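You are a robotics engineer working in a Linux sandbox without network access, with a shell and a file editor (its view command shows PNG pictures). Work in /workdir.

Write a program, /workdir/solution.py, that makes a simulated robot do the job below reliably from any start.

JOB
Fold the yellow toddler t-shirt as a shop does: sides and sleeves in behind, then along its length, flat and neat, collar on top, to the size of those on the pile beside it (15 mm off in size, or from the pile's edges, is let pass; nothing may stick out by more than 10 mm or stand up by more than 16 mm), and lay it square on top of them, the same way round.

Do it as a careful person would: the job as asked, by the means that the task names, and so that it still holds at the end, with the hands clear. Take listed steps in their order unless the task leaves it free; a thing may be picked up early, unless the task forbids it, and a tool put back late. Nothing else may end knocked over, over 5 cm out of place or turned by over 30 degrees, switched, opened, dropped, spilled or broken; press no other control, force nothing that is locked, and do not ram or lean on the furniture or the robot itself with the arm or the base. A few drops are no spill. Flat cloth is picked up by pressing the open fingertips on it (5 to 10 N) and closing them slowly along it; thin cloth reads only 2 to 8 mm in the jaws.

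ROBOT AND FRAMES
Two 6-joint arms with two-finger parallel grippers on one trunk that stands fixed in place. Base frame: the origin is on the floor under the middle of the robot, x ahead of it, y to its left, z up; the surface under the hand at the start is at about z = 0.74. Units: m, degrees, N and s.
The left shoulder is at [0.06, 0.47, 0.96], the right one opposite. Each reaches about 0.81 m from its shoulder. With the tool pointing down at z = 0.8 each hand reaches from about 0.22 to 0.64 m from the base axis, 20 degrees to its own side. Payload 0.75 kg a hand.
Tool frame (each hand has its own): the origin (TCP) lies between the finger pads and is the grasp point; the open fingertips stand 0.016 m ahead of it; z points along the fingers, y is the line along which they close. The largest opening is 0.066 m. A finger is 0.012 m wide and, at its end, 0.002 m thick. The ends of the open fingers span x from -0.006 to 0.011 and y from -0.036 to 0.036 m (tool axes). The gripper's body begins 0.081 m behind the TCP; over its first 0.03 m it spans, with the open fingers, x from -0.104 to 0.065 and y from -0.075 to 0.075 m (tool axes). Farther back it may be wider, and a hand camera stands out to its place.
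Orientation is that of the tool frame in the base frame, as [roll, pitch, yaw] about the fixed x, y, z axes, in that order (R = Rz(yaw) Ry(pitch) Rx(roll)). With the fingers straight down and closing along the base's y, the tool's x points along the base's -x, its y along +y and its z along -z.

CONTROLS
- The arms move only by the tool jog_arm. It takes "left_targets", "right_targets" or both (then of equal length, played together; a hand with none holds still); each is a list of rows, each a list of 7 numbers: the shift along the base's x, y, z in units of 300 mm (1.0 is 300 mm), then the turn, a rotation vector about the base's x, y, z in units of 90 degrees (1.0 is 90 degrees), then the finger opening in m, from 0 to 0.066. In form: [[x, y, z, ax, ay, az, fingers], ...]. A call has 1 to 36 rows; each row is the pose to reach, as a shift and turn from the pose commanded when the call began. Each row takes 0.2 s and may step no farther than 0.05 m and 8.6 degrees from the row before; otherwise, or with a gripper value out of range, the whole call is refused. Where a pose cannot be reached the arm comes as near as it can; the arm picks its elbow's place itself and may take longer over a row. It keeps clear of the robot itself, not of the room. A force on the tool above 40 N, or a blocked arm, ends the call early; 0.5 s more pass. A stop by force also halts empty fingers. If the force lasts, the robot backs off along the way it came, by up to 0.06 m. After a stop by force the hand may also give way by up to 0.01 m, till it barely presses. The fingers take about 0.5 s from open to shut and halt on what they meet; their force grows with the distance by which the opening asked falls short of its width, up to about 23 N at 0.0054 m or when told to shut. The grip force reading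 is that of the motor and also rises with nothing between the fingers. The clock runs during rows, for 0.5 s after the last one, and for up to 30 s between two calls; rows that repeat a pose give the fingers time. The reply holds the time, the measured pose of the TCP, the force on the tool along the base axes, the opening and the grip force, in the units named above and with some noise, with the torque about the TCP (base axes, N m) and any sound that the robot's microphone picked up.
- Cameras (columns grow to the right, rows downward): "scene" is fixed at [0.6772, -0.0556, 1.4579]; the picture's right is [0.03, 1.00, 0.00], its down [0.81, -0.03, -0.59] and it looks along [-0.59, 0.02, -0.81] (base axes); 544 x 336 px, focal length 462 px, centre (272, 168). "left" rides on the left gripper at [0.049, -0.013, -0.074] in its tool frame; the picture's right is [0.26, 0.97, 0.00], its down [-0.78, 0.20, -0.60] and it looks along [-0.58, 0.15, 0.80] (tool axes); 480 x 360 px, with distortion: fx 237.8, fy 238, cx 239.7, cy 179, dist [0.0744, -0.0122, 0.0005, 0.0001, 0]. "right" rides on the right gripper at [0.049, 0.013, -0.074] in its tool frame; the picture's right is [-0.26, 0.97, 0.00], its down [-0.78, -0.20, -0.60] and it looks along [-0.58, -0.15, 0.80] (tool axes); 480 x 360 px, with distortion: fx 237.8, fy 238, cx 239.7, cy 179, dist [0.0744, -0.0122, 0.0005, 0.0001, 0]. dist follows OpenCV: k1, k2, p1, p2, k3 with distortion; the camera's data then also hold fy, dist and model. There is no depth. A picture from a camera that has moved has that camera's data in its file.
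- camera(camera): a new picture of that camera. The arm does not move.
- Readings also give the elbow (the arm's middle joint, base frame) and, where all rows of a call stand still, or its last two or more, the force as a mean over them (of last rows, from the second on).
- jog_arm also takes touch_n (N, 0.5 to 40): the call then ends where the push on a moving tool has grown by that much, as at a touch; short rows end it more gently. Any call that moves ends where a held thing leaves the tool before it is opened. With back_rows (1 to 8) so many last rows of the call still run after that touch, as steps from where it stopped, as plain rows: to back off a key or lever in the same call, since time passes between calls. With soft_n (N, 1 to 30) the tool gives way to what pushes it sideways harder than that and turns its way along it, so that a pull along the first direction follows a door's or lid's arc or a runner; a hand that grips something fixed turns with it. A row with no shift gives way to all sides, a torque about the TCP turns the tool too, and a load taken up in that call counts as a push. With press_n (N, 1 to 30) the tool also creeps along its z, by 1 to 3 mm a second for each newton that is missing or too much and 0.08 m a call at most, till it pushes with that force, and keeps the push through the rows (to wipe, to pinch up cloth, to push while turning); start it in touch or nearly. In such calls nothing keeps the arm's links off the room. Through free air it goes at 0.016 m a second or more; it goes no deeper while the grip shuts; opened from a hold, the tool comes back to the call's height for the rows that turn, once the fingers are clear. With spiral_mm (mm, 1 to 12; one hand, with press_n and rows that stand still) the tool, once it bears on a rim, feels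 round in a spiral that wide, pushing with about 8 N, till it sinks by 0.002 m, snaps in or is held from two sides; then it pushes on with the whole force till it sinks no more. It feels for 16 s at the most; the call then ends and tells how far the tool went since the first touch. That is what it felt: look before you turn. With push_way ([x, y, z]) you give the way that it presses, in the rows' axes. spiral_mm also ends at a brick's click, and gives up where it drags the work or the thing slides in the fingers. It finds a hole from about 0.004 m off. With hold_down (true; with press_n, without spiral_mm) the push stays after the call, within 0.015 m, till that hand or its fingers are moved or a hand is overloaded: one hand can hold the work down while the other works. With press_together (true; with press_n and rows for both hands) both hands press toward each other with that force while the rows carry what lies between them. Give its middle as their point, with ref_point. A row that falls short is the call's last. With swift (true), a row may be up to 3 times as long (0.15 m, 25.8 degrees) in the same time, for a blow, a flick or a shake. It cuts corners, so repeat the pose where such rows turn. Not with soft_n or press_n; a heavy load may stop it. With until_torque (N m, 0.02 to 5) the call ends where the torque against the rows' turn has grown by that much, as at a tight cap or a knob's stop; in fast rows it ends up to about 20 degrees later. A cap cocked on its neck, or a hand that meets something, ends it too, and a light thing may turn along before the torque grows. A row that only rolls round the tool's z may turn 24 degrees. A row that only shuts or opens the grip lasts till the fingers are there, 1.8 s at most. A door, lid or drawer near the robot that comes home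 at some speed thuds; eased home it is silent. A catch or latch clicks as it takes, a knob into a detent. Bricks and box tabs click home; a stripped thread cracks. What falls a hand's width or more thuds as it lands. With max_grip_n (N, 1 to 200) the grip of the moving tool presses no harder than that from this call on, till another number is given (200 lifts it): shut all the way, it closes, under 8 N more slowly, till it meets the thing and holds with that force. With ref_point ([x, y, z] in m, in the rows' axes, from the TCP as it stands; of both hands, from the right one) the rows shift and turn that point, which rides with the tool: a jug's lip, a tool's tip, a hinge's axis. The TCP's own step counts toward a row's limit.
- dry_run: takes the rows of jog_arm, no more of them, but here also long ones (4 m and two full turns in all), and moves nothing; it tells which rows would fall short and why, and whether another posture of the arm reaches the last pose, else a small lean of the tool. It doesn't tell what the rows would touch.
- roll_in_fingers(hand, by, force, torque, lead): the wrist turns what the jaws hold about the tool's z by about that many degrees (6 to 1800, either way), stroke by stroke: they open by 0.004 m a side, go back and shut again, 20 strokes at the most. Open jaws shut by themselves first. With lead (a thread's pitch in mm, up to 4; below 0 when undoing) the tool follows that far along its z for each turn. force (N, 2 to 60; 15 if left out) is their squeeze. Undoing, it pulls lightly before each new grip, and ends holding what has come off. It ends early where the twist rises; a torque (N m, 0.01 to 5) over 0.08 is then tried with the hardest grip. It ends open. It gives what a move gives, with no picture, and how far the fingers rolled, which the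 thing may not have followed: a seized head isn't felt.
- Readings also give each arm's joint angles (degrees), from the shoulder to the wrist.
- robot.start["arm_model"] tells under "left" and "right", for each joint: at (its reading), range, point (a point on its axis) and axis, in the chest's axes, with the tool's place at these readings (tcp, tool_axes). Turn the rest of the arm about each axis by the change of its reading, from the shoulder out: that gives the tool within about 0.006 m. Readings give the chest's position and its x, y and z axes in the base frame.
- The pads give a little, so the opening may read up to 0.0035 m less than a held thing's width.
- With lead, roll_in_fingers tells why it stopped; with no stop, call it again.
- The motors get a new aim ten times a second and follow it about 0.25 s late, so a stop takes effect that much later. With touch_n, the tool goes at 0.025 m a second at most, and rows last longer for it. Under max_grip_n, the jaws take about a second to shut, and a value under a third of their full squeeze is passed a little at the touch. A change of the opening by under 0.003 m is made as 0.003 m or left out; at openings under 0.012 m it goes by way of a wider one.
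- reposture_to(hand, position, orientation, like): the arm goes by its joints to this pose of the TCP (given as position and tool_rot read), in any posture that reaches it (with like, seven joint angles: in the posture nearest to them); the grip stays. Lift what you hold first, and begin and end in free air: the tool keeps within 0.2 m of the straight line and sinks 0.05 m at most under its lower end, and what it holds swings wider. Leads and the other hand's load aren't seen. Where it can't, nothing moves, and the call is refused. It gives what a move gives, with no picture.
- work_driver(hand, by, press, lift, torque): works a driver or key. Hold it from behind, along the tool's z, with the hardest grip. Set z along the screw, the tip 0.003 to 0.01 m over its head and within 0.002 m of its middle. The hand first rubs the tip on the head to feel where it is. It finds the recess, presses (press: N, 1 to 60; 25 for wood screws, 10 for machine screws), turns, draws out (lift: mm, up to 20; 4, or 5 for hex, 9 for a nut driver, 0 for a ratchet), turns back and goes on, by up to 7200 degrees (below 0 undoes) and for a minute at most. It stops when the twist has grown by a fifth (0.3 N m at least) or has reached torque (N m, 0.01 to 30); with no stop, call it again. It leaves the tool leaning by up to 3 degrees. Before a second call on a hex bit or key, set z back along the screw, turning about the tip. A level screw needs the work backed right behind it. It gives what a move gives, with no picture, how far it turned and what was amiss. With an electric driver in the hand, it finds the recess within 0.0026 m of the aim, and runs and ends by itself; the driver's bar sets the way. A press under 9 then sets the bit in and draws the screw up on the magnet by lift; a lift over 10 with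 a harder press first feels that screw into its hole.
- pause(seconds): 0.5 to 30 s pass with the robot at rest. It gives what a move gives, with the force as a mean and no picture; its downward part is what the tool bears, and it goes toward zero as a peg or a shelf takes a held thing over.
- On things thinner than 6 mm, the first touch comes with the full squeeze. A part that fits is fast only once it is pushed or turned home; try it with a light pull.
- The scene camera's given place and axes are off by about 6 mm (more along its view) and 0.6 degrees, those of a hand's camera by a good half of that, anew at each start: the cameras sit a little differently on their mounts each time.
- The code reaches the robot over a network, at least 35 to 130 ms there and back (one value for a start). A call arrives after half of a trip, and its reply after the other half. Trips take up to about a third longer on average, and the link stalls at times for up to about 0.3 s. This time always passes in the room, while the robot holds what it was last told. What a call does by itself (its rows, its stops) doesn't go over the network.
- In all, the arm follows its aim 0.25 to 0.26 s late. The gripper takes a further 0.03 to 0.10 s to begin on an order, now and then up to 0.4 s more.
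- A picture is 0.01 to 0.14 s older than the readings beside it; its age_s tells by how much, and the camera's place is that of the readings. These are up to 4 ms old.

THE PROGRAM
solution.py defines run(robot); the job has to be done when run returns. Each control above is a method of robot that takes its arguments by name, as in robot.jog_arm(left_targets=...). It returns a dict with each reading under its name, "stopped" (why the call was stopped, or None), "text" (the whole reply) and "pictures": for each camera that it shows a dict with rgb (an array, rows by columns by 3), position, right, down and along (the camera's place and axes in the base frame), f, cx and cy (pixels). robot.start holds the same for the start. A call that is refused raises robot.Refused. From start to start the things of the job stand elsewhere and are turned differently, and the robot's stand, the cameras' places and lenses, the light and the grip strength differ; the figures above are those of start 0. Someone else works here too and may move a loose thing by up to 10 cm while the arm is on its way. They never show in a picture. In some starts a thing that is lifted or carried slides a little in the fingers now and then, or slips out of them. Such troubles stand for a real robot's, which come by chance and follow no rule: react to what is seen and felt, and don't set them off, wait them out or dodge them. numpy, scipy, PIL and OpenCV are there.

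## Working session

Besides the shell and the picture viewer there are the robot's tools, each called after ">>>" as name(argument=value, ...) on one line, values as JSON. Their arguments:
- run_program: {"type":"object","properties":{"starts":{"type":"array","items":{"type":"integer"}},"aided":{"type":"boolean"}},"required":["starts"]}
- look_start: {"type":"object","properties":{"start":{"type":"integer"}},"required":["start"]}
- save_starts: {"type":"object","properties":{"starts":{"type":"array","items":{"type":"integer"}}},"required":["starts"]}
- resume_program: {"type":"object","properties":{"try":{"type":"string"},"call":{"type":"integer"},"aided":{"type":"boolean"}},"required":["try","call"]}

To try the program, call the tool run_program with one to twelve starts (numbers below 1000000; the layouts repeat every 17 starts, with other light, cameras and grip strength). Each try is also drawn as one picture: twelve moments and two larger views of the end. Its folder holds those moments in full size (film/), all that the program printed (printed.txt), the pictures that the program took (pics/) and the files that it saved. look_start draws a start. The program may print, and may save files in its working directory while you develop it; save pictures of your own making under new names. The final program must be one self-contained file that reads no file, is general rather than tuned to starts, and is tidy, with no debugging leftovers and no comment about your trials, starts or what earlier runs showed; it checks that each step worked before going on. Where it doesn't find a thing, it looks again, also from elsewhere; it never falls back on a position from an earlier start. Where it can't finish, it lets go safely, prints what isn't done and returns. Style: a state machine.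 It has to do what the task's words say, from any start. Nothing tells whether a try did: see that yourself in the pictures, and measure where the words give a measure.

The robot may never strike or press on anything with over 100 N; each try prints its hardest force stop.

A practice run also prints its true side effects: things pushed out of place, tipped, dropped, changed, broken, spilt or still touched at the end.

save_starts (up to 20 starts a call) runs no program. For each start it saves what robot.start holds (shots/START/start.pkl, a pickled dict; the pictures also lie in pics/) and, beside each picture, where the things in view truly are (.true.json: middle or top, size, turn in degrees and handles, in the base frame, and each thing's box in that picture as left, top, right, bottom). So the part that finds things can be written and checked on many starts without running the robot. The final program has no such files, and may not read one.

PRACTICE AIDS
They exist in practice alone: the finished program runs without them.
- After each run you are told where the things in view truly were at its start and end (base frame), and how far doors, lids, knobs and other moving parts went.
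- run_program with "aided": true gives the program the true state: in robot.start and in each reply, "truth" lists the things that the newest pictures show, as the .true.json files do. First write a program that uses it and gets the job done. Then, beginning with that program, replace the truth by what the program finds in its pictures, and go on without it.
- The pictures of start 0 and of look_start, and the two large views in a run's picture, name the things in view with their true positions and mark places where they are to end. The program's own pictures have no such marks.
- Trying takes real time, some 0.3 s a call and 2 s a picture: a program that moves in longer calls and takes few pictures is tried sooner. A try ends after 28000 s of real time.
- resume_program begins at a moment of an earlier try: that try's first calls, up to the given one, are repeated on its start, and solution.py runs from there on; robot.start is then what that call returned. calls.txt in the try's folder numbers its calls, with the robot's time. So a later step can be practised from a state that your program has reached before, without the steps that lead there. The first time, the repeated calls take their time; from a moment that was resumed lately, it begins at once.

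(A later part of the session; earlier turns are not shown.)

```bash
            pose, share = calibrate(self.sightings + [(views, pose)], self.arms)
            self.smooth = share > 0.82
            if self.smooth or not self.sightings:
                self.sightings.append((views, pose))
            else:
                for arm, calibration in zip(self.arms, before):
                    arm.offsets, arm.mount = calibration
            for arm in self.arms:
                arm.goal = Pose(*arm.where(), arm.goal.grip)
        else:
            pose, self.smooth = fit_outline(yellow_edges(views, STRIP), self.outline, pose, [0.03, 0.03, 0.1], 0.024)[0], True
        self.shirt = Frame.fitted(pose)
        dev_fit(self, f"cover {cover:.2f} smooth {self.smooth} {share if flat else 0:.2f}")  # DEV
        return views

    def find_pile(self, arms):
        """Look out to the side of these arms for the pile."""
        for x, y, z, yaw in ((0.40, 0.33, 1.05, 90), (0.42, 0.20, 1.08, 70), (0.36, 0.40, 1.05, 45)):
            for arm in arms:
                parked = Pose(np.array([0.40, -0.25 * arm.side, 0.92]), attitude(0))
                self.hands.go({arm: Pose(np.array([x, arm.side * y, z]), attitude(arm.side * yaw, -5)), self.hands.other(arm): parked})
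                views = [self.hands.see(arm)]
                middle, area = largest_patch(views, "blue", self.pile_top - 0.01)
                if area > 0.5 * self.size.prod():
                    fit, good = fit_pile(blue_edges(views, self.pile_top), middle)
                    if len(good) > 80:
                        self.carrier, self.pile = arm, Frame.fitted(fit, -arm.side, self.pile_top)
                        dev_pile(self, "far", fit, good)  # DEV
                        return
        raise GiveUp("the pile is not to be seen")

    def refit_pile(self, views, slack):
        """Place the pile from close by. Returns the size that it shows, or None if it isn't where it was."""
        fit, good = fit_outline(blue_edges(views, self.pile_top), pile_outline, [*self.pile.pose, *(self.size - ROUNDING)],
                                [0.05, 0.05, 0.1, slack, slack], 0.024)
        if len(good) < 150:
            return None
        self.pile = Frame.fitted(fit, self.pile.side, self.pile_top)
        dev_pile(self, "near", fit, good)  # DEV
        return fit[3:]

    def pack_edges(self, edges, frame):
        """Leave out the middle of the pack's fold, where its print shows."""
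        u, v = frame.local(edges).T
        return edges[(u > -0.05) | (abs(v) > 0.06)]

    def find_pack(self, views, guess):
        """Place the folded shirt near a guess. False if it isn't there."""
        edges = self.pack_edges(near(yellow_edges(views, PACK), guess.o, 0.2), guess)
        fit, good = fit_outline(edges, pack_outline, [*guess.pose, *self.pack_size], [0.03, 0.03, 0.2, 0.012, 0.012], 0.032)
        self.pack = Frame.fitted(fit, self.pile.side)
        dev_pack(self, guess, fit, good, edges)  # DEV
        if len(good) < max(80, 0.5 * len(edges)):
            return False
        self.pack_size = fit[3:]
        return True

    def survey(self):
        pictures = self.hands.robot.start["pictures"]
        views = self.find_shirt([self.hands.scene] + [View(pictures[arm.name], arm) for arm in self.arms], FIRST_TOUR)
        if largest_patch(views, "blue", self.pile_top)[0][1] > 0:
            self.carrier = self.arms[0]
        return self.measure_pile

    def measure_pile(self):
        """The pile's height, in whole shirts, and the size to fold to."""
        self.attempt("measure the pile", 3)
        self.find_pile([self.carrier, self.hands.other(self.carrier)])
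        views = self.hands.look_over(self.carrier, self.pile, [(0.025, -0.05), (0.025, 0.03), (0.025, 0.11)], self.pile_top)
        u, v, heights = relief(views, Frame(self.pile.o, self.pile.yaw, z=TABLE + SHIRT_THICKNESS))
        heights = heights[(abs(u) < 0.06) & (abs(v) < 0.06) & np.isfinite(heights)]
        if len(heights) < 1000:
            return self.measure_pile
        self.pile_top = TABLE + SHIRT_THICKNESS * (1 + round((np.median(heights) + 0.002) / SHIRT_THICKNESS))
        LOG(f"    HEIGHT {mm(np.median(heights) + SHIRT_THICKNESS)} {len(heights)}")  # DEV
        size = self.refit_pile(views, 0.01)
        if size is None:
            return self.measure_pile
        self.size = size + ROUNDING
        self.hands.go({arm: Pose(np.array([0.45, 0.2 * arm.side, 0.95]), attitude(0)) for arm in self.arms})
        return self.stage

    def locate(self):
        self.attempt("keep track of the shirt", 12)
        self.find_shirt([], SHORT_TOUR)
        return self.stage

    # ------------------------------------------------------------ folding

    def stage(self):
        """Draw the shirt smooth to where both arms reach it all, pulling at the end that leads."""
        shirt, drags = self.shirt, self.tries["draw the shirt into reach"]
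        ahead = shirt.o[0] - STAGE.o[0]
        off = max(abs(ahead) / 0.008, abs(shirt.at(0.3, 0)[1]) / 0.016, abs(shirt.yaw) / 4.5)
        if off < 1 + drags // 2 and (self.smooth or drags > 3):
            return self.fold_length if all(self.folds.values()) else self.fold_hem
        self.attempt("draw the shirt into reach", 8)
        if ahead > 0.015 or ahead > -0.012 and (abs(shirt.o[1]) > 0.04 or not self.smooth):
            u, half, splay, goal = 0.04, 0.115, 0, STAGE.moved(-0.032, 0)
        else:
            u, half, splay, goal = 0.30, 0.135, 45, STAGE.moved(0, 0.3 * math.sin(math.radians(0.1 * shirt.yaw)), -0.1 * shirt.yaw)

        def fingers(frame, z, push=0.0):
            if any(self.folds.values()):
                return self.hands.pair(frame, u, 0.064, z + 0.004, push=push)
            tips = {arm: frame.at(u, arm.side * half, z) for arm in self.arms}
            return {arm: Pose(tip, arm.within_reach(tip, attitude(frame.yaw - arm.side * splay)), 0.0, push) for arm, tip in tips.items()}

        self.hands.hover(fingers(shirt, 0.03))
        self.hands.go(fingers(shirt, 0.004), fingers(shirt, 0.004, 2), fingers(goal, 0.004, 2), fingers(goal, 0.004, 2),
                      fingers(goal, 0.004), fingers(goal, 0.012), fingers(goal, 0.04), step=0.012, turn=7)
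        return self.locate

    def open_side(self):
        """The arm whose side is to be folded next, and the shirt's frame with v toward that side."""
        arm = next(arm for arm in self.arms if not self.folds[arm])
        return arm, self.shirt.facing(arm.side)

    def take_side(self, arm, side, part, at, width, outline, search):
        """Pinch a part of one side while the other hand keeps away. Returns the nip, or None."""
        first = self.attempt(f"fold the {arm.name} {part} in", 4) == 1
        other = self.hands.other(arm)
        aside = Pose(np.array([0.33, 0.24 * other.side, 1.0]), attitude(0, -5))
        if np.linalg.norm(other.goal.tip - aside.tip) > 0.02:
            self.hands.go({other: aside})
        nips = {arm: Nip.plan(arm, at, side.V, width, attitude(side.yaw))}
        nips, recognised = self.hands.aim(nips, FLAT, None if self.stray else outline, search)
        self.stray = None
        held = (recognised or not first) and self.hands.take_hold(nips, FLAT)
        return held[arm] if held else None

    def fold_hem(self):
        """Lay the hem's corner over, past its place and back, so that the fold lies close."""
        arm, side = self.open_side()
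        u, corner = self.stray or (0.0, HEM_CORNER)
        v = corner - HEM_GATHER
        nip = self.take_side(arm, side, "hem", side.at(u + 0.017, v), HEM_GATHER + 0.016, side.place(self.outline()), 0.024)
        if not nip:
            return self.locate
        end = nip.at + 0.003 * side.U - (2 * v - self.size[1] - HEM_SLACK) * side.V
        carried = self.hands.swing(arm, end - 0.02 * side.V + 0.018 * UP, attitude(side.yaw), 12)
        if carried:
            self.hands.go({arm: Pose(end + 0.010 * UP, attitude(side.yaw), 0.0)}, rows=2)
        self.hands.let_go([arm], -0.035 * side.V, 0.018)
        return self.fold_sleeve if carried and not self.tries[f"fold the {arm.name} sleeve in"] else self.check_side

    def fold_sleeve(self):
        """Lay the sleeve over. The fold of the hem has drawn it a little toward the hem."""
        arm, side = self.open_side()
        second, drawn = any(self.folds.values()), 0.025
        u, cuff = self.stray or (0.267, CUFF)
        v, outline = cuff - SLEEVE_GATHER, side.moved(-drawn, 0).place(self.outline())
        if not self.take_side(arm, side, "sleeve", side.at(u, v), SLEEVE_GATHER + 0.013, outline, 0.04):
            return self.check_side
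        end = side.at(min(u + drawn, 0.3), self.size[1] + SLEEVE_SLACK[second] - v, 0.028 if second else 0.02)
        self.hands.swing(arm, end, attitude(side.yaw), 18)
        self.hands.let_go([arm], -0.025 * side.V + 0.004 * UP, 0.02)
        return self.check_side

    def check_side(self):
        """Find the fold line, and go back to whatever still lies outside it."""
        arm, _ = self.open_side()
        views = self.hands.look({arm: Pose(np.array([0.54, 0.03 * arm.side, 0.98]), attitude(0))})
        views += self.hands.look({arm: Pose(np.array([0.35, 0.15 * arm.side, 1.0]), attitude(0, -8))})
        edges, half = yellow_edges(views + [self.hands.see(self.hands.other(arm))], FLAT._replace(height=0.004, radius=0.003)), self.size[1] / 2
        fit, good = fit_outline(edges, lambda *fold: self.outline({arm: fold}), [*self.shirt.pose, half, half],
                                [0.03, 0.03, 0.1, 0.015, 0.015], 0.024)
        if len(good) > 100:
            self.shirt = Frame.fitted(fit)
        u, v = self.shirt.facing(arm.side).local(edges).T
        out = np.flatnonzero((v > half + 0.025) & (v < CUFF + 0.03) & (u > -0.03) & (u < LENGTH))
        dev_fit(self, f"side {arm.name} folds {mm(fit[3:])} {len(good)}/{len(edges)} out {len(out)} {mm(np.sort(v)[-5:])}")  # DEV
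        if len(out) < 10:
            self.folds[arm] = tuple(fit[3:])
            if len(good) <= 100:
                return self.locate
            return self.fold_length if all(self.folds.values()) else self.fold_hem
        hem = out[u[out] < 0.06]
        if len(hem) >= 10:
            corner = hem[np.argsort(v[hem])[-3]]
            self.stray = (max(u[corner] - 0.01, 0), v[corner]) if v[corner] < HEM_CORNER - 0.015 else None
            return self.fold_hem
        corner = out[np.argsort(v[out])[-3]]
        self.stray = (u[corner], v[corner]) if v[corner] < CUFF - 0.05 else None
        return self.fold_sleeve

    def fold_length(self):
        """Take the hem with both hands, draw the shirt back by it and lay it over the collar."""
        self.undone = STEPS[1:]
        first, hands = self.attempt("fold the shirt along its length", 4) == 1, self.hands
        edges = yellow_edges(hands.look(hands.pair(self.shirt, 0.17, 0.11, 0.21, OPEN)), STRIP)
        end = self.shirt.local(edges[edges[:, 2:] @ self.shirt.U[:2] < -0.8])[:, 0]
        guess = [*self.shirt.pose, *self.folds[self.arms[0]], *self.folds[self.arms[1]], np.median(end) if len(end) > 20 else 0.0]
        fit, good = fit_outline(edges, strip_outline, guess, [0.03, 0.03, 0.1, 0.015, 0.015, 0.015, 0.015, 0.005], 0.024)
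        if len(good) < 150:
            return self.locate
        strip, outline, grip = Frame.fitted(fit), strip_outline(*fit[3:]), fit[7] + STRIP_GATHER
        self.shirt = strip
        dev_fit(self, f"strip folds {mm(fit[3:])} {len(good)}/{len(edges)} end {mm(guess[-1])}")  # DEV
        poses = hands.pair(strip, 0, 0, 0)
        nips = {arm: Nip.plan(arm, strip.at(grip, arm.side * (edge - 0.022)), -strip.U, STRIP_GATHER + 0.014, poses[arm].rot, 6)
                for arm, edge in zip(self.arms, fit[[3, 5]])}
        nips, recognised = hands.aim(nips, STRIP, strip.place(outline), 0.016)
        nips = (recognised or not first) and hands.take_hold(nips, STRIP)
        if not nips:
            return self.locate

        left, right = (nips[arm].at for arm in self.arms)
        hem, half, back = Frame((left + right) / 2, strip.yaw), (left - right) @ strip.V / 2, 0.045
        way = [(0, 0.03), (-back / 2, 0.08), (-back, 0.125), (0.01 - back, 0.16), (0.08 - back, 0.172), (0.16 - back, 0.155)]
        carried = hands.go(*[hands.pair(hem, u, half, z) for u, z in way], step=0.028, learn=0.5)
        if not carried or min(arm.opening for arm in self.arms) < LEAST_HELD:
            hands.go(hands.pair(hem, 0, half, min(self.arms[0].goal.tip[2] - TABLE, 0.1)), hands.pair(hem, -0.01, half, 0.025), step=0.028)
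            hands.let_go(self.arms, -0.01 * hem.U, 0.024)
            return self.locate

        neck = strip.moved(NECK - 0.045 - back, 0)
        edges = near(yellow_edges([hands.see(arm) for arm in self.arms], STRIP), neck.o, 0.14)
        collar, good = fit_outline(edges, lambda: outline - [NECK, 0], neck.pose, [0.03, 0.02, 0.05], 0.04)
        self.shirt = Frame.fitted(collar).moved(-NECK, 0)
        dev_fit(self, f"collar {mm(collar[:2] - neck.o[:2])} {len(good)}/{len(edges)}")  # DEV
        self.shirt = self.shirt.moved(0, (fit[4] - fit[6]) / 2).facing(self.pile.side)
        reach = min(2 * (LENGTH - self.size[0]) - FOLD_SLACK, NECK)
        end = self.shirt.moved(reach - grip, -0.9 * SHEAR, -math.degrees(SHEAR / 0.19))
        hands.go(hands.pair(end, -0.055, half, 0.125), hands.pair(end, -0.02, half, 0.08), hands.pair(end, 0, half, 0.04),
                 step=0.022, hold=1, learn=0.8)
        hands.let_go(self.arms, 0.025 * end.U + 0.004 * UP, 0.024)
        return self.check_pack

    def check_pack(self):
        views = [view for u in (0.29, 0.335) for view in self.hands.look(self.hands.pair(self.shirt, u, 0.10, 0.17, OPEN))]
        if not self.find_pack(views, self.shirt.moved(LENGTH - self.size[0] / 2, 0)):
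            return self.seek_pack
        self.undone = STEPS[2:]
        return self.seek_pile

    # ------------------------------------------------------------ onto the pile

    def seek_pile(self):
        self.attempt("keep track of the pile", 4)
        self.find_pile([self.carrier])
        return self.slide

    def seek_pack(self):
        """Look all over for the folded shirt. If it has fallen open, it is folded again."""
        self.attempt("find the folded shirt", 3)
        views = [view for place in WIDE_TOUR for view in self.hands.look_down(*place)]
        middle, area = largest_patch(views, "yellow", TABLE + PACK.height)
        if area > 1.5 * self.size.prod():
            return self.locate
        if area < 0.5 * self.size.prod() or not self.find_pack(views, Frame(middle, self.pack.yaw, self.pile.side)):
            return self.seek_pack
        self.undone = STEPS[2:]
        return self.seek_pile

    def beside_pile(self):
        """Where the pack has to lie to be turned over onto the pile; closer to it where the arm is stretched."""
        goal = self.pile.moved(LANDING[0], self.size[1] + 0.010 + SHEAR / 4)
        if np.linalg.norm((goal.at(PACK_GRIP, self.size[1] / 2) - self.carrier.shoulder)[:2]) > 0.61:
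            goal = goal.moved(0, -0.006)
        return Frame([max(goal.o[0], 0.275), goal.o[1]], goal.yaw, goal.side)

    def slide(self):
        """Press two fingertips on the pack and slide it next to the pile, turned as that is."""
        first = self.attempt("slide the shirt to the pile", 8) == 1
        hands, arm, pack, goal = self.hands, self.carrier, self.pack, self.beside_pile()

        def fingers(share, z):
            return {arm: Pose(pack.o + (goal.o - pack.o) * share + z * UP, attitude(pack.yaw + (goal.yaw - pack.yaw) * share))}

        hands.hover({arm: Pose(pack.at(0, -0.1 * first, 0.15), attitude(pack.yaw))}, fingers(0, 0.09), fingers(0, 0.055))
        hands.go(fingers(0, 0.01), step=0.02, hold=1)
        hands.go(*[fingers(share, 0.01) for share in (0.25, 0.5, 0.75, 1)], step=0.018, turn=7, hold=1)
        hands.steer(arm)
        hands.go(fingers(1, 0.01), fingers(1, 0.07), step=0.02)
        return self.check_slide

    def check_slide(self):
        goal = self.beside_pile()
        views = self.hands.look_over(self.carrier, goal, [(0.025, v) for v in (0.02, -0.06, -0.16, -0.24)], self.pile_top)
        if not self.find_pack(views[:2], goal):
            return self.seek_pack
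        if self.refit_pile(views[2:], 0.004) is None:
            return self.seek_pile
        goal = self.beside_pile()
        u, v = goal.local(self.pack.o)
        off = max(abs(u) / 0.006, abs(v - 0.003) / 0.011, abs(self.pack.yaw - goal.yaw) / 3)
        dev_slid(self, u, v, self.pack.yaw - goal.yaw)  # DEV
        return self.take_pack if off < 1 + 0.5 * (self.tries["slide the shirt to the pile"] - 1) else self.slide

    def carry(self, v, z, lean=0.0):
        """The carrier with the pack's edge at v and z from the middle of the pile's top, its fingers leaning back."""
        pile, (nip, scoop, along) = self.pile, self.nip
        u0, v0 = pile.local(nip.at)
        share = np.clip((v - 0.06) / (v0 - 0.06), 0, 1)
        rot = tilt(about(UP, (pile.yaw - self.pack.yaw) * (1 - share)) @ nip.rot, pile.V, lean + scoop)
        return {self.carrier: Pose(pile.at(along + (u0 - along) * share, v, z), rot, 0.0)}

    def take_pack(self):
        """Pinch the pack's edge that is away from the pile, lift it and see that every layer has come along."""
        deeper = 0.005 * (self.attempt("lift the folded shirt", 4) - 1)
        hands, arm, pack, gather = self.hands, self.carrier, self.pack, PACK_GATHER + deeper
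        for u, scoop in ((PACK_GRIP, 8), (PACK_GRIP, 4), (PACK_GRIP - 0.012, 4), (PACK_GRIP - 0.024, 0)):
            nip = Nip.plan(arm, pack.at(u, self.pack_size[1] / 2 - gather), pack.V, gather + 0.018, attitude(pack.yaw), scoop)
            if hands.can_reach(arm, [nip.pose(1, PACK.hover), nip.pose(1, 0, 2), nip.pose(0, 0, 2)]):
                break
        seen = hands.aim({arm: nip}, PACK, pack.place(pack_outline(*self.pack_size)), choose=lambda edges: self.pack_edges(edges, pack))[0]
        nips = hands.take_hold({arm: nip._replace(at=pack.at(u, pack.local(seen[arm].at)[1]))}, PACK)
        if not nips:
            return self.check_slide
        self.nip = nips[arm], scoop, u + LANDING[0]
        v, table = self.pile.local(nips[arm].at)[1], TABLE - self.pile_top
        lifted = hands.go(self.carry(v - 0.005, table + 0.035, -scoop), self.carry(v - 0.03, table + 0.07),
                          self.carry(v - 0.08, table + 0.11), step=0.018, turn=7, learn=0.5)
        view, edge = hands.see(), pack.local(nips[arm].at)[1] + gather
        strip = level_grid(np.linspace(-0.05, 0.05, 21), edge - np.linspace(0.014, 0.03, 5), 0.003) @ pack.axes.T + pack.o
        left = view.sample(view.yellow, strip).mean()
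        LOG(f"    LIFTED {arm.opening} left {left:.2f} table {view.sample(view.table, strip).mean():.2f} u {mm(u)} scoop {scoop}")  # DEV
        if lifted and arm.opening > LEAST_HELD and left < 0.6:
            return self.turn_over
        hands.go(self.carry(v - 0.03, table + 0.07), self.carry(v, table + 0.03, -scoop), step=0.018, turn=7)
        hands.let_go([arm], 0.03 * pack.V, 0.024)
        return self.check_slide

    def turn_over(self):
        """Carry the edge across the pile, so that the pack rolls over onto it, and lay it on the pile's far edge."""
        hands, arm = self.hands, self.carrier
        end = -self.pack.local(self.nip[0].at)[1] - LANDING[1]
        for lean in LANDING_LEAN * np.array([1, 0.7, 0.4, 0]):
            way = [(0.10, 0.10, 0), (0.035, 0.125, 0), (-0.02, 0.11, lean / 3), (end + 0.022, 0.07, 0.7 * lean), (end + 0.008, 0.03, lean)]
            if hands.can_reach(arm, [self.carry(*place)[arm] for place in way + [(end - 0.05, 0.03, lean)]]):
                break
        hands.go(*[self.carry(*place) for place in way[:2]], step=0.018, turn=7, learn=0.6)
        if arm.opening > LEAST_HELD:
            hands.go(*[self.carry(*place) for place in way[2:]], step=0.018, turn=7, hold=1, learn=0.6)
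        if arm.opening > LEAST_HELD:
            edges = blue_edges([hands.see(arm)], self.pile_top)
            u, v = self.pile.local(edges).T
            off = (v + self.size[1] / 2 - 0.0075)[(edges[:, 2:] @ self.pile.V[:2] < -0.8) & (abs(u) < 0.07)]
            off = off[abs(off) < 0.03]
            moved = np.clip(np.median(off), -0.02, 0.008) if len(off) > 12 else 0.0
            dev_result(self, f"held lean {lean} end {mm(end)} edge {len(off)} moved {mm(moved)} o {arm.opening}")  # DEV
            hands.go(self.carry(end + moved, 0.02, lean), rows=2, hold=1)
            self.pile = self.pile.moved(0, moved)
        hands.let_go([arm], -0.05 * self.pile.V + 0.008 * UP, 0.02, lead=0.08)
        return self.inspect

    def inspect(self):
        """Measure the shirt on the pile, and choose where to pat it."""
        pile, half = self.pile, self.size / 2
        spots = [(0.025, -0.09), (-0.01, -0.04), (0.05, -0.01), (-0.01, 0.03), (0.04, 0.06)]
        views = self.hands.look_over(self.carrier, pile, spots, self.pile_top)
        clarity, neck_u, neck_v, turn = find_collar(views, pile, 0.013)
        if clarity < 0.012 or math.hypot(neck_u - half[0], neck_v) > 0.08:
            dev_result(self, f"nocollar {clarity:.3f}")  # DEV
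            return self.seek_pack
        edges = near(np.concatenate([view.edges(view.yellow_border(True), self.pile_top + 0.012, 0.009) for view in views]), pile.o, 0.18)
        (u, v), (out_u, out_v) = pile.local(edges).T, (edges[:, 2:] @ pile.axes[:2, :2]).T

        def edge(where, values, fallback):
            return np.median(values[where]) if where.sum() > 3 else fallback

        sides = np.array([[edge((sign * out_v > 0.7) & (sign * v > 0.05) & (abs(u - middle) < 0.03), sign * v, half[1])
                           for middle in (-0.05, 0.05)] for sign in (1, -1)])
        fold = np.array([edge((out_u < -0.7) & (u < -0.05) & (abs(v - middle) < 0.015), -u, half[0]) for middle in (0.07, -0.07)])
        collar = neck_u + LENGTH - NECK
        u, v, heights = relief(views, pile)
        inside = (u > 0.012 - fold.min()) & (u < neck_u - 0.015) & (v < sides[0].min() - 0.01) & (-v < sides[1].min() - 0.01)
        level = np.median(heights[inside & np.isfinite(heights)]) if (inside & np.isfinite(heights)).any() else SHIRT_THICKNESS
        bumps = np.where(inside, ndi.median_filter(np.nan_to_num(heights), 7) - level, 0)

        beyond = np.r_[sides.ravel() - half[1], fold - half[0], collar - half[0]]
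        size = np.array([collar + fold.mean(), sides.sum(0).mean()])
        faults = {"the shirt's size is off": abs(size - self.size).max() > EDGE_LIMIT,
                  "the shirt is not square on the pile": beyond.min() < -EDGE_LIMIT or beyond.max() > STICK_OUT_LIMIT,
                  "the shirt is not flat": bumps.max() > STAND_UP_LIMIT}
        self.undone = [fault for fault, found in faults.items() if found]
        dev_result(self, f"seen neck {mm([neck_u, neck_v])} {turn} {clarity:.3f} sides {mm(sides)} fold {mm(fold)} level {mm(level)} bump {mm(bumps.max())} {self.undone}")  # DEV

        self.tries["pat"] += 1
        if self.tries["pat"] == 1:
            middle, ends = np.clip((sides[0] - sides[1]).mean() / 2, -0.01, 0.01), np.clip(fold, 0.075, 0.11)
            self.pats = [(PAT_INSET - np.interp(v, [-0.07, 0.07], ends[::-1]), middle + v) for v in (0.066, 0.024, -0.024, -0.066)]
            self.pats += [(0.069, middle + v) for v in (-0.062, 0.0, 0.062)]
            return self.pat
        self.pats = []
        while bumps.max() > 0.008 and len(self.pats) < 3 and self.tries["pat"] <= 4:
            k = np.unravel_index(bumps.argmax(), bumps.shape)
            self.pats.append((u[k], v[k]))
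            bumps[np.hypot(u - u[k], v - v[k]) < 0.035] = 0
        return self.pat if self.pats else None

    def pat(self):
        """Press the chosen spots down lightly, keeping off the pile's rounded edges, which would shoot it aside."""
        pile, half = self.pile, self.size / 2

        def fingers(u, v, z):
            u, v = np.clip(u, 0.021 - half[0], half[0] - 0.03), np.clip(v, 0.024 - half[1], half[1] - 0.024)
            tip = pile.at(u - math.copysign(OPEN / 2, u), v, z)
            return {self.carrier: Pose(tip, tilt(attitude(pile.yaw - 90 * pile.side), -pile.U, 10 * (tip[0] < 0.28)))}

        LOG(f"    PATS {mm(self.pats)}")  # DEV
        self.hands.hover(fingers(*self.pats[0], 0.06))
        self.hands.go(*[fingers(u, v, z) for u, v in self.pats for z in (0.05, PAT_DEPTH, PAT_DEPTH, 0.05)], step=0.047)
        return self.inspect


def run(robot):
    Job(robot).run()
E
cat > d_dev.py <<'E'


# ================================================================ development only
import os, re, sys, pickle
DEV = dict(n=0, rec=[], seen={})
def LOG(x):
    with open("log.txt", "a") as f: f.write(x + "\n")
def mm(x): return np.round(1000 * np.asarray(x, float)).astype(int).tolist()
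def dev_tag():
    f, names = sys._getframe(2), []
    while f:
        if isinstance(f.f_locals.get("self"), (Job, Rig)) and f.f_code.co_name not in ("run", "play", "go", "see", "look", "look_down", "look_over", "take_hold", "take_side") and "<" not in f.f_code.co_name: names.append(f.f_code.co_name)
        f = f.f_back
    return ".".join(names[::-1])
def dev_jog(rig, paths, L):
    DEV["n"] += 1; tag = dev_tag()
    LOG(f"[{DEV['n']} {tag}] t={L['clock']} " + " | ".join(l[:200] for l in L["text"].split("\n") if "row" in l or "sound" in l or "heard" in l))
    for a in paths:
        e = a.error(); h = a.name
        LOG(f"    {h[0]} tip={np.round(a.where()[0],4).tolist()} err={np.round(-1000*e[:3],1).tolist()} rerr={np.round(-np.degrees(e[3:]),1).tolist()} F={L[h+'_ft_force']} o={a.opening} g={L[h+'_finger_force']} q={np.degrees(a.q).round().astype(int).tolist()}")
def dev_dry(r): DEV["n"] += 1; LOG("    DRY " + r["text"][:200])
def dev_pic(arm, name, r):
    DEV["n"] += 1; t = r.get("truth") or []; t = t["things"] if isinstance(t, dict) else t
    for x in t: DEV["seen"][x["name"].split()[1] if "folded" in x["name"] else x["name"].split()[0]] = x
    DEV["rec"].append(dict(pic=r["pictures"][name], n=DEV["n"], cam=name, tag=dev_tag(), q=arm.q if arm else None, opening=arm.opening if arm else None, truth=dict(DEV["seen"])))
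def dev_loc(T, F):
    loc = lambda q: mm((np.array(q) - F.o) @ F.axes)
    return f"top {mm(T['top_z'] - F.o[2])} c {loc(T['centre'])} box {[loc(q) for q in T['corners']]} neck {loc(T['neck'])} own {[loc(q) for q in T['own_corners']]}"
def dev_fit(job, text):
    T = DEV["seen"].get("yellow"); F = job.shirt
    LOG(f"    FIT {text} at {F.o[:2].round(3)} {F.yaw:.1f} " + (dev_loc(T, F) if T else ""))
def dev_true_pile():
    B = DEV["seen"].get("blue"); return B and Frame(B["centre"], B["yaw"] + 90, 1, 0.78)
def dev_pile(job, tag, fit, good):
    T = dev_true_pile()
    LOG(f"    PILE {tag} size {mm(fit[3:])} {len(good)} " + (f"err {mm(T.local(job.pile.o))} {job.pile.yaw - T.yaw:.1f} true {T.o[:2]} {T.yaw}" if T else ""))
def dev_pack(job, guess, fit, good, edges):
    T = DEV["seen"].get("yellow")
    LOG(f"    PACK {mm(guess.local(job.pack.o))} {job.pack.yaw - guess.yaw:.1f} size {mm(fit[3:])} {len(good)}/{len(edges)} " + (dev_loc(T, job.pack) if T else ""))
def dev_slid(job, u, v, turn):
    T, P = DEV["seen"].get("yellow"), dev_true_pile()
    LOG(f"    SLID {mm([u, v])} {turn:.1f} " + (dev_loc(T, Frame(P.at(0, 0.19), P.yaw)) if T and P else ""))
def dev_result(job, text):
    T, P = DEV["seen"].get("yellow"), dev_true_pile()
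    LOG(f"    RESULT {text}" + (f"\n    TRUE {dev_loc(T, P)} pile {P.o[:2]} {P.yaw} mine {mm(P.local(job.pile.o))}" if T and P else ""))
def run(robot):
    m = re.search(r"start(\d+)", os.getcwd()); n = int(m.group(1)) if m else 0
    variant = VARIANTS[(n // 17) % len(VARIANTS)]; globals().update(variant); LOG(str(variant))
    job = Job(robot)
    try: job.run()
    finally:
        LOG(f"UNDONE {job.undone}")
        pickle.dump(dict(rec=DEV["rec"], arms={a.name: dict(a.__dict__, goal=None) for a in job.arms}, nudge=job.hands.scene.nudge, pile=job.pile and job.pile.pose), open("rec.pkl", "wb"))
E
cat > e_variants.py <<'E'
VARIANTS = [{}]
E
cat > build.sh <<'E'
#!/bin/bash
# build.sh dev|final
cd /workdir/dev/final
if [ "$1" = final ]; then cat a_motion.py b_vision.py c_job.py | grep -v '# DEV$' > /workdir/solution.py
else cat a_motion.py b_vision.py c_job.py d_dev.py e_variants.py > /workdir/solution.py; fi
python3 -m py_compile /workdir/solution.py && wc -l /workdir/solution.py
E
chmod +x build.sh; ./build.sh dev; cd ..; python3 mock.py 4 2>&1 | tail -20 | cut -c1-250; grep -v "^    [lr] tip" /tmp/mock/start4/log.txt | cut -c1-170 | head -70
```

```text
1331 /workdir/solution.py
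Giving up: could not measure the pile
Not done: the sides are not folded in; the shirt is not folded along its length; the shirt is not on the pile.
done, sim time 35.0
{}
== survey
[1 survey.find_shirt] t=1.4 
[4 survey.find_shirt] t=2.8 
[7 survey.find_shirt] t=4.8 
[10 survey.find_shirt] t=6.6 
    FIT cover 1.38 smooth True 0.89 at [ 0.213 -0.04 ] 8.8 top 8 c [212, -4, 2] box [[313, 226, 3], [8, 148, 2], [7, -154, 2], [312, -235, 3]] neck [392, -4, 2] own [[7, 
== measure_pile
[13 measure_pile.find_pile] t=10.4 
    turns [118. 117. 109. 117.]
    PILE far size [211, 186] 161 err [7, 4] 0.2 true [ 0.375 -0.401] 11.0
[15 measure_pile] t=11.8 
[17 measure_pile] t=12.8 
[19 measure_pile] t=13.8 
== measure_pile
[21 measure_pile.find_pile] t=15.0 
    turns [112. 108. 114. 120.]
    PILE far size [211, 186] 164 err [2, 4] -179.5 true [ 0.375 -0.401] 11.0
   IK miss right 0.0312 [ 25.  -8. 105.  -4.  76. 175.]
   IK miss right 0.0618 [ 25.  -9. 106.  -5.  75. 175.]
   IK miss right 0.0924 [ 26.  -9. 107.  -6.  75. 175.]
   IK miss right 0.1229 [ 27.  -9. 108.  -7.  75. 175.]
   IK miss right 0.1532 [ 28.  -9. 109.  -8.  75. 175.]
   IK miss right 0.1833 [ 28.  -9. 109.  -9.  75. 175.]
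   IK miss right 0.2130 [ 29.  -9. 110. -10.  75. 175.]
   IK miss right 0.2423 [ 30.  -8. 110. -11.  75. 175.]
   IK miss right 0.2712 [ 30.  -8. 111. -11.  76. 175.]
   IK miss right 0.2995 [ 30.  -8. 111. -12.  76. 175.]
   IK miss right 0.3274 [ 31.  -7. 111. -12.  77. 175.]
   IK miss right 0.3548 [ 31.  -7. 112. -12.  77. 175.]
   IK miss right 0.3817 [ 31.  -6. 112. -12.  78. 175.]
   IK miss right 0.4081 [ 31.  -6. 112. -12.  78. 175.]
[23 measure_pile] t=20.0 
   IK miss right 0.3844 [ 23.  -8. 114. -12.  76. 175.]
   IK miss right 0.3591 [ 16.  -9. 115. -12.  75. 175.]
[25 measure_pile] t=21.0 
   IK miss right 0.3331 [  8.  -9. 115. -13.  73. 175.]
   IK miss right 0.3072 [  1.  -8. 115. -12.  72. 175.]
[27 measure_pile] t=22.0 
== measure_pile
   IK miss right 0.2845 [  2.  -9. 115. -12.  72. 175.]
   IK miss right 0.2613 [  3.  -9. 114. -12.  71. 175.]
   IK miss right 0.2378 [  5. -10. 114. -11.  71. 175.]
   IK miss right 0.2138 [  6. -10. 114. -11.  71. 175.]
   IK miss right 0.1896 [  7. -11. 114. -10.  71. 175.]
   IK miss right 0.1650 [  7. -11. 113.  -9.  72. 175.]
   IK miss right 0.1401 [  8. -11. 113.  -8.  72. 175.]
   IK miss right 0.1150 [  9. -11. 112.  -7.  72. 175.]
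   IK miss right 0.0897 [ 10. -11. 111.  -6.  72. 175.]
   IK miss right 0.0643 [ 11. -11. 110.  -5.  73. 175.]
   IK miss right 0.0389 [ 11. -11. 109.  -4.  74. 175.]
   IK miss right 0.0135 [ 12. -10. 108.  -3.  74. 175.]
[29 measure_pile.find_pile] t=27.0 
    turns [116. 113. 120. 125.]
    PILE far size [211, 186] 170 err [2, 4] -179.9 true [ 0.375 -0.401] 11.0
   IK miss right 0.0320 [ 25.  -8. 105.  -4.  76. 175.]
   IK miss right 0.0627 [ 25.  -9. 106.  -5.  75. 175.]
   IK miss right 0.0933 [ 26.  -9. 107.  -6.  75. 175.]
   IK miss right 0.1239 [ 27.  -9. 108.  -7.  75. 175.]
   IK miss right 0.1543 [ 28.  -9. 109.  -8.  75. 175.]
   IK miss right 0.1845 [ 29.  -9. 109.  -9.  75. 175.]
   IK miss right 0.2142 [ 29.  -9. 110. -10.  75. 175.]
   IK miss right 0.2436 [ 30.  -8. 110. -11.  75. 175.]
   IK miss right 0.2725 [ 30.  -8. 111. -11.  76. 175.]
   IK miss right 0.3009 [ 30.  -8. 111. -12.  76. 175.]
   IK miss right 0.3288 [ 31.  -7. 111. -12.  77. 175.]
   IK miss right 0.3562 [ 31.  -7. 111. -12.  77. 175.]
   IK miss right 0.3831 [ 31.  -6. 112. -12.  78. 175.]
   IK miss right 0.4096 [ 31.  -6. 112. -12.  78. 175.]
[31 measure_pile] t=32.0 
```

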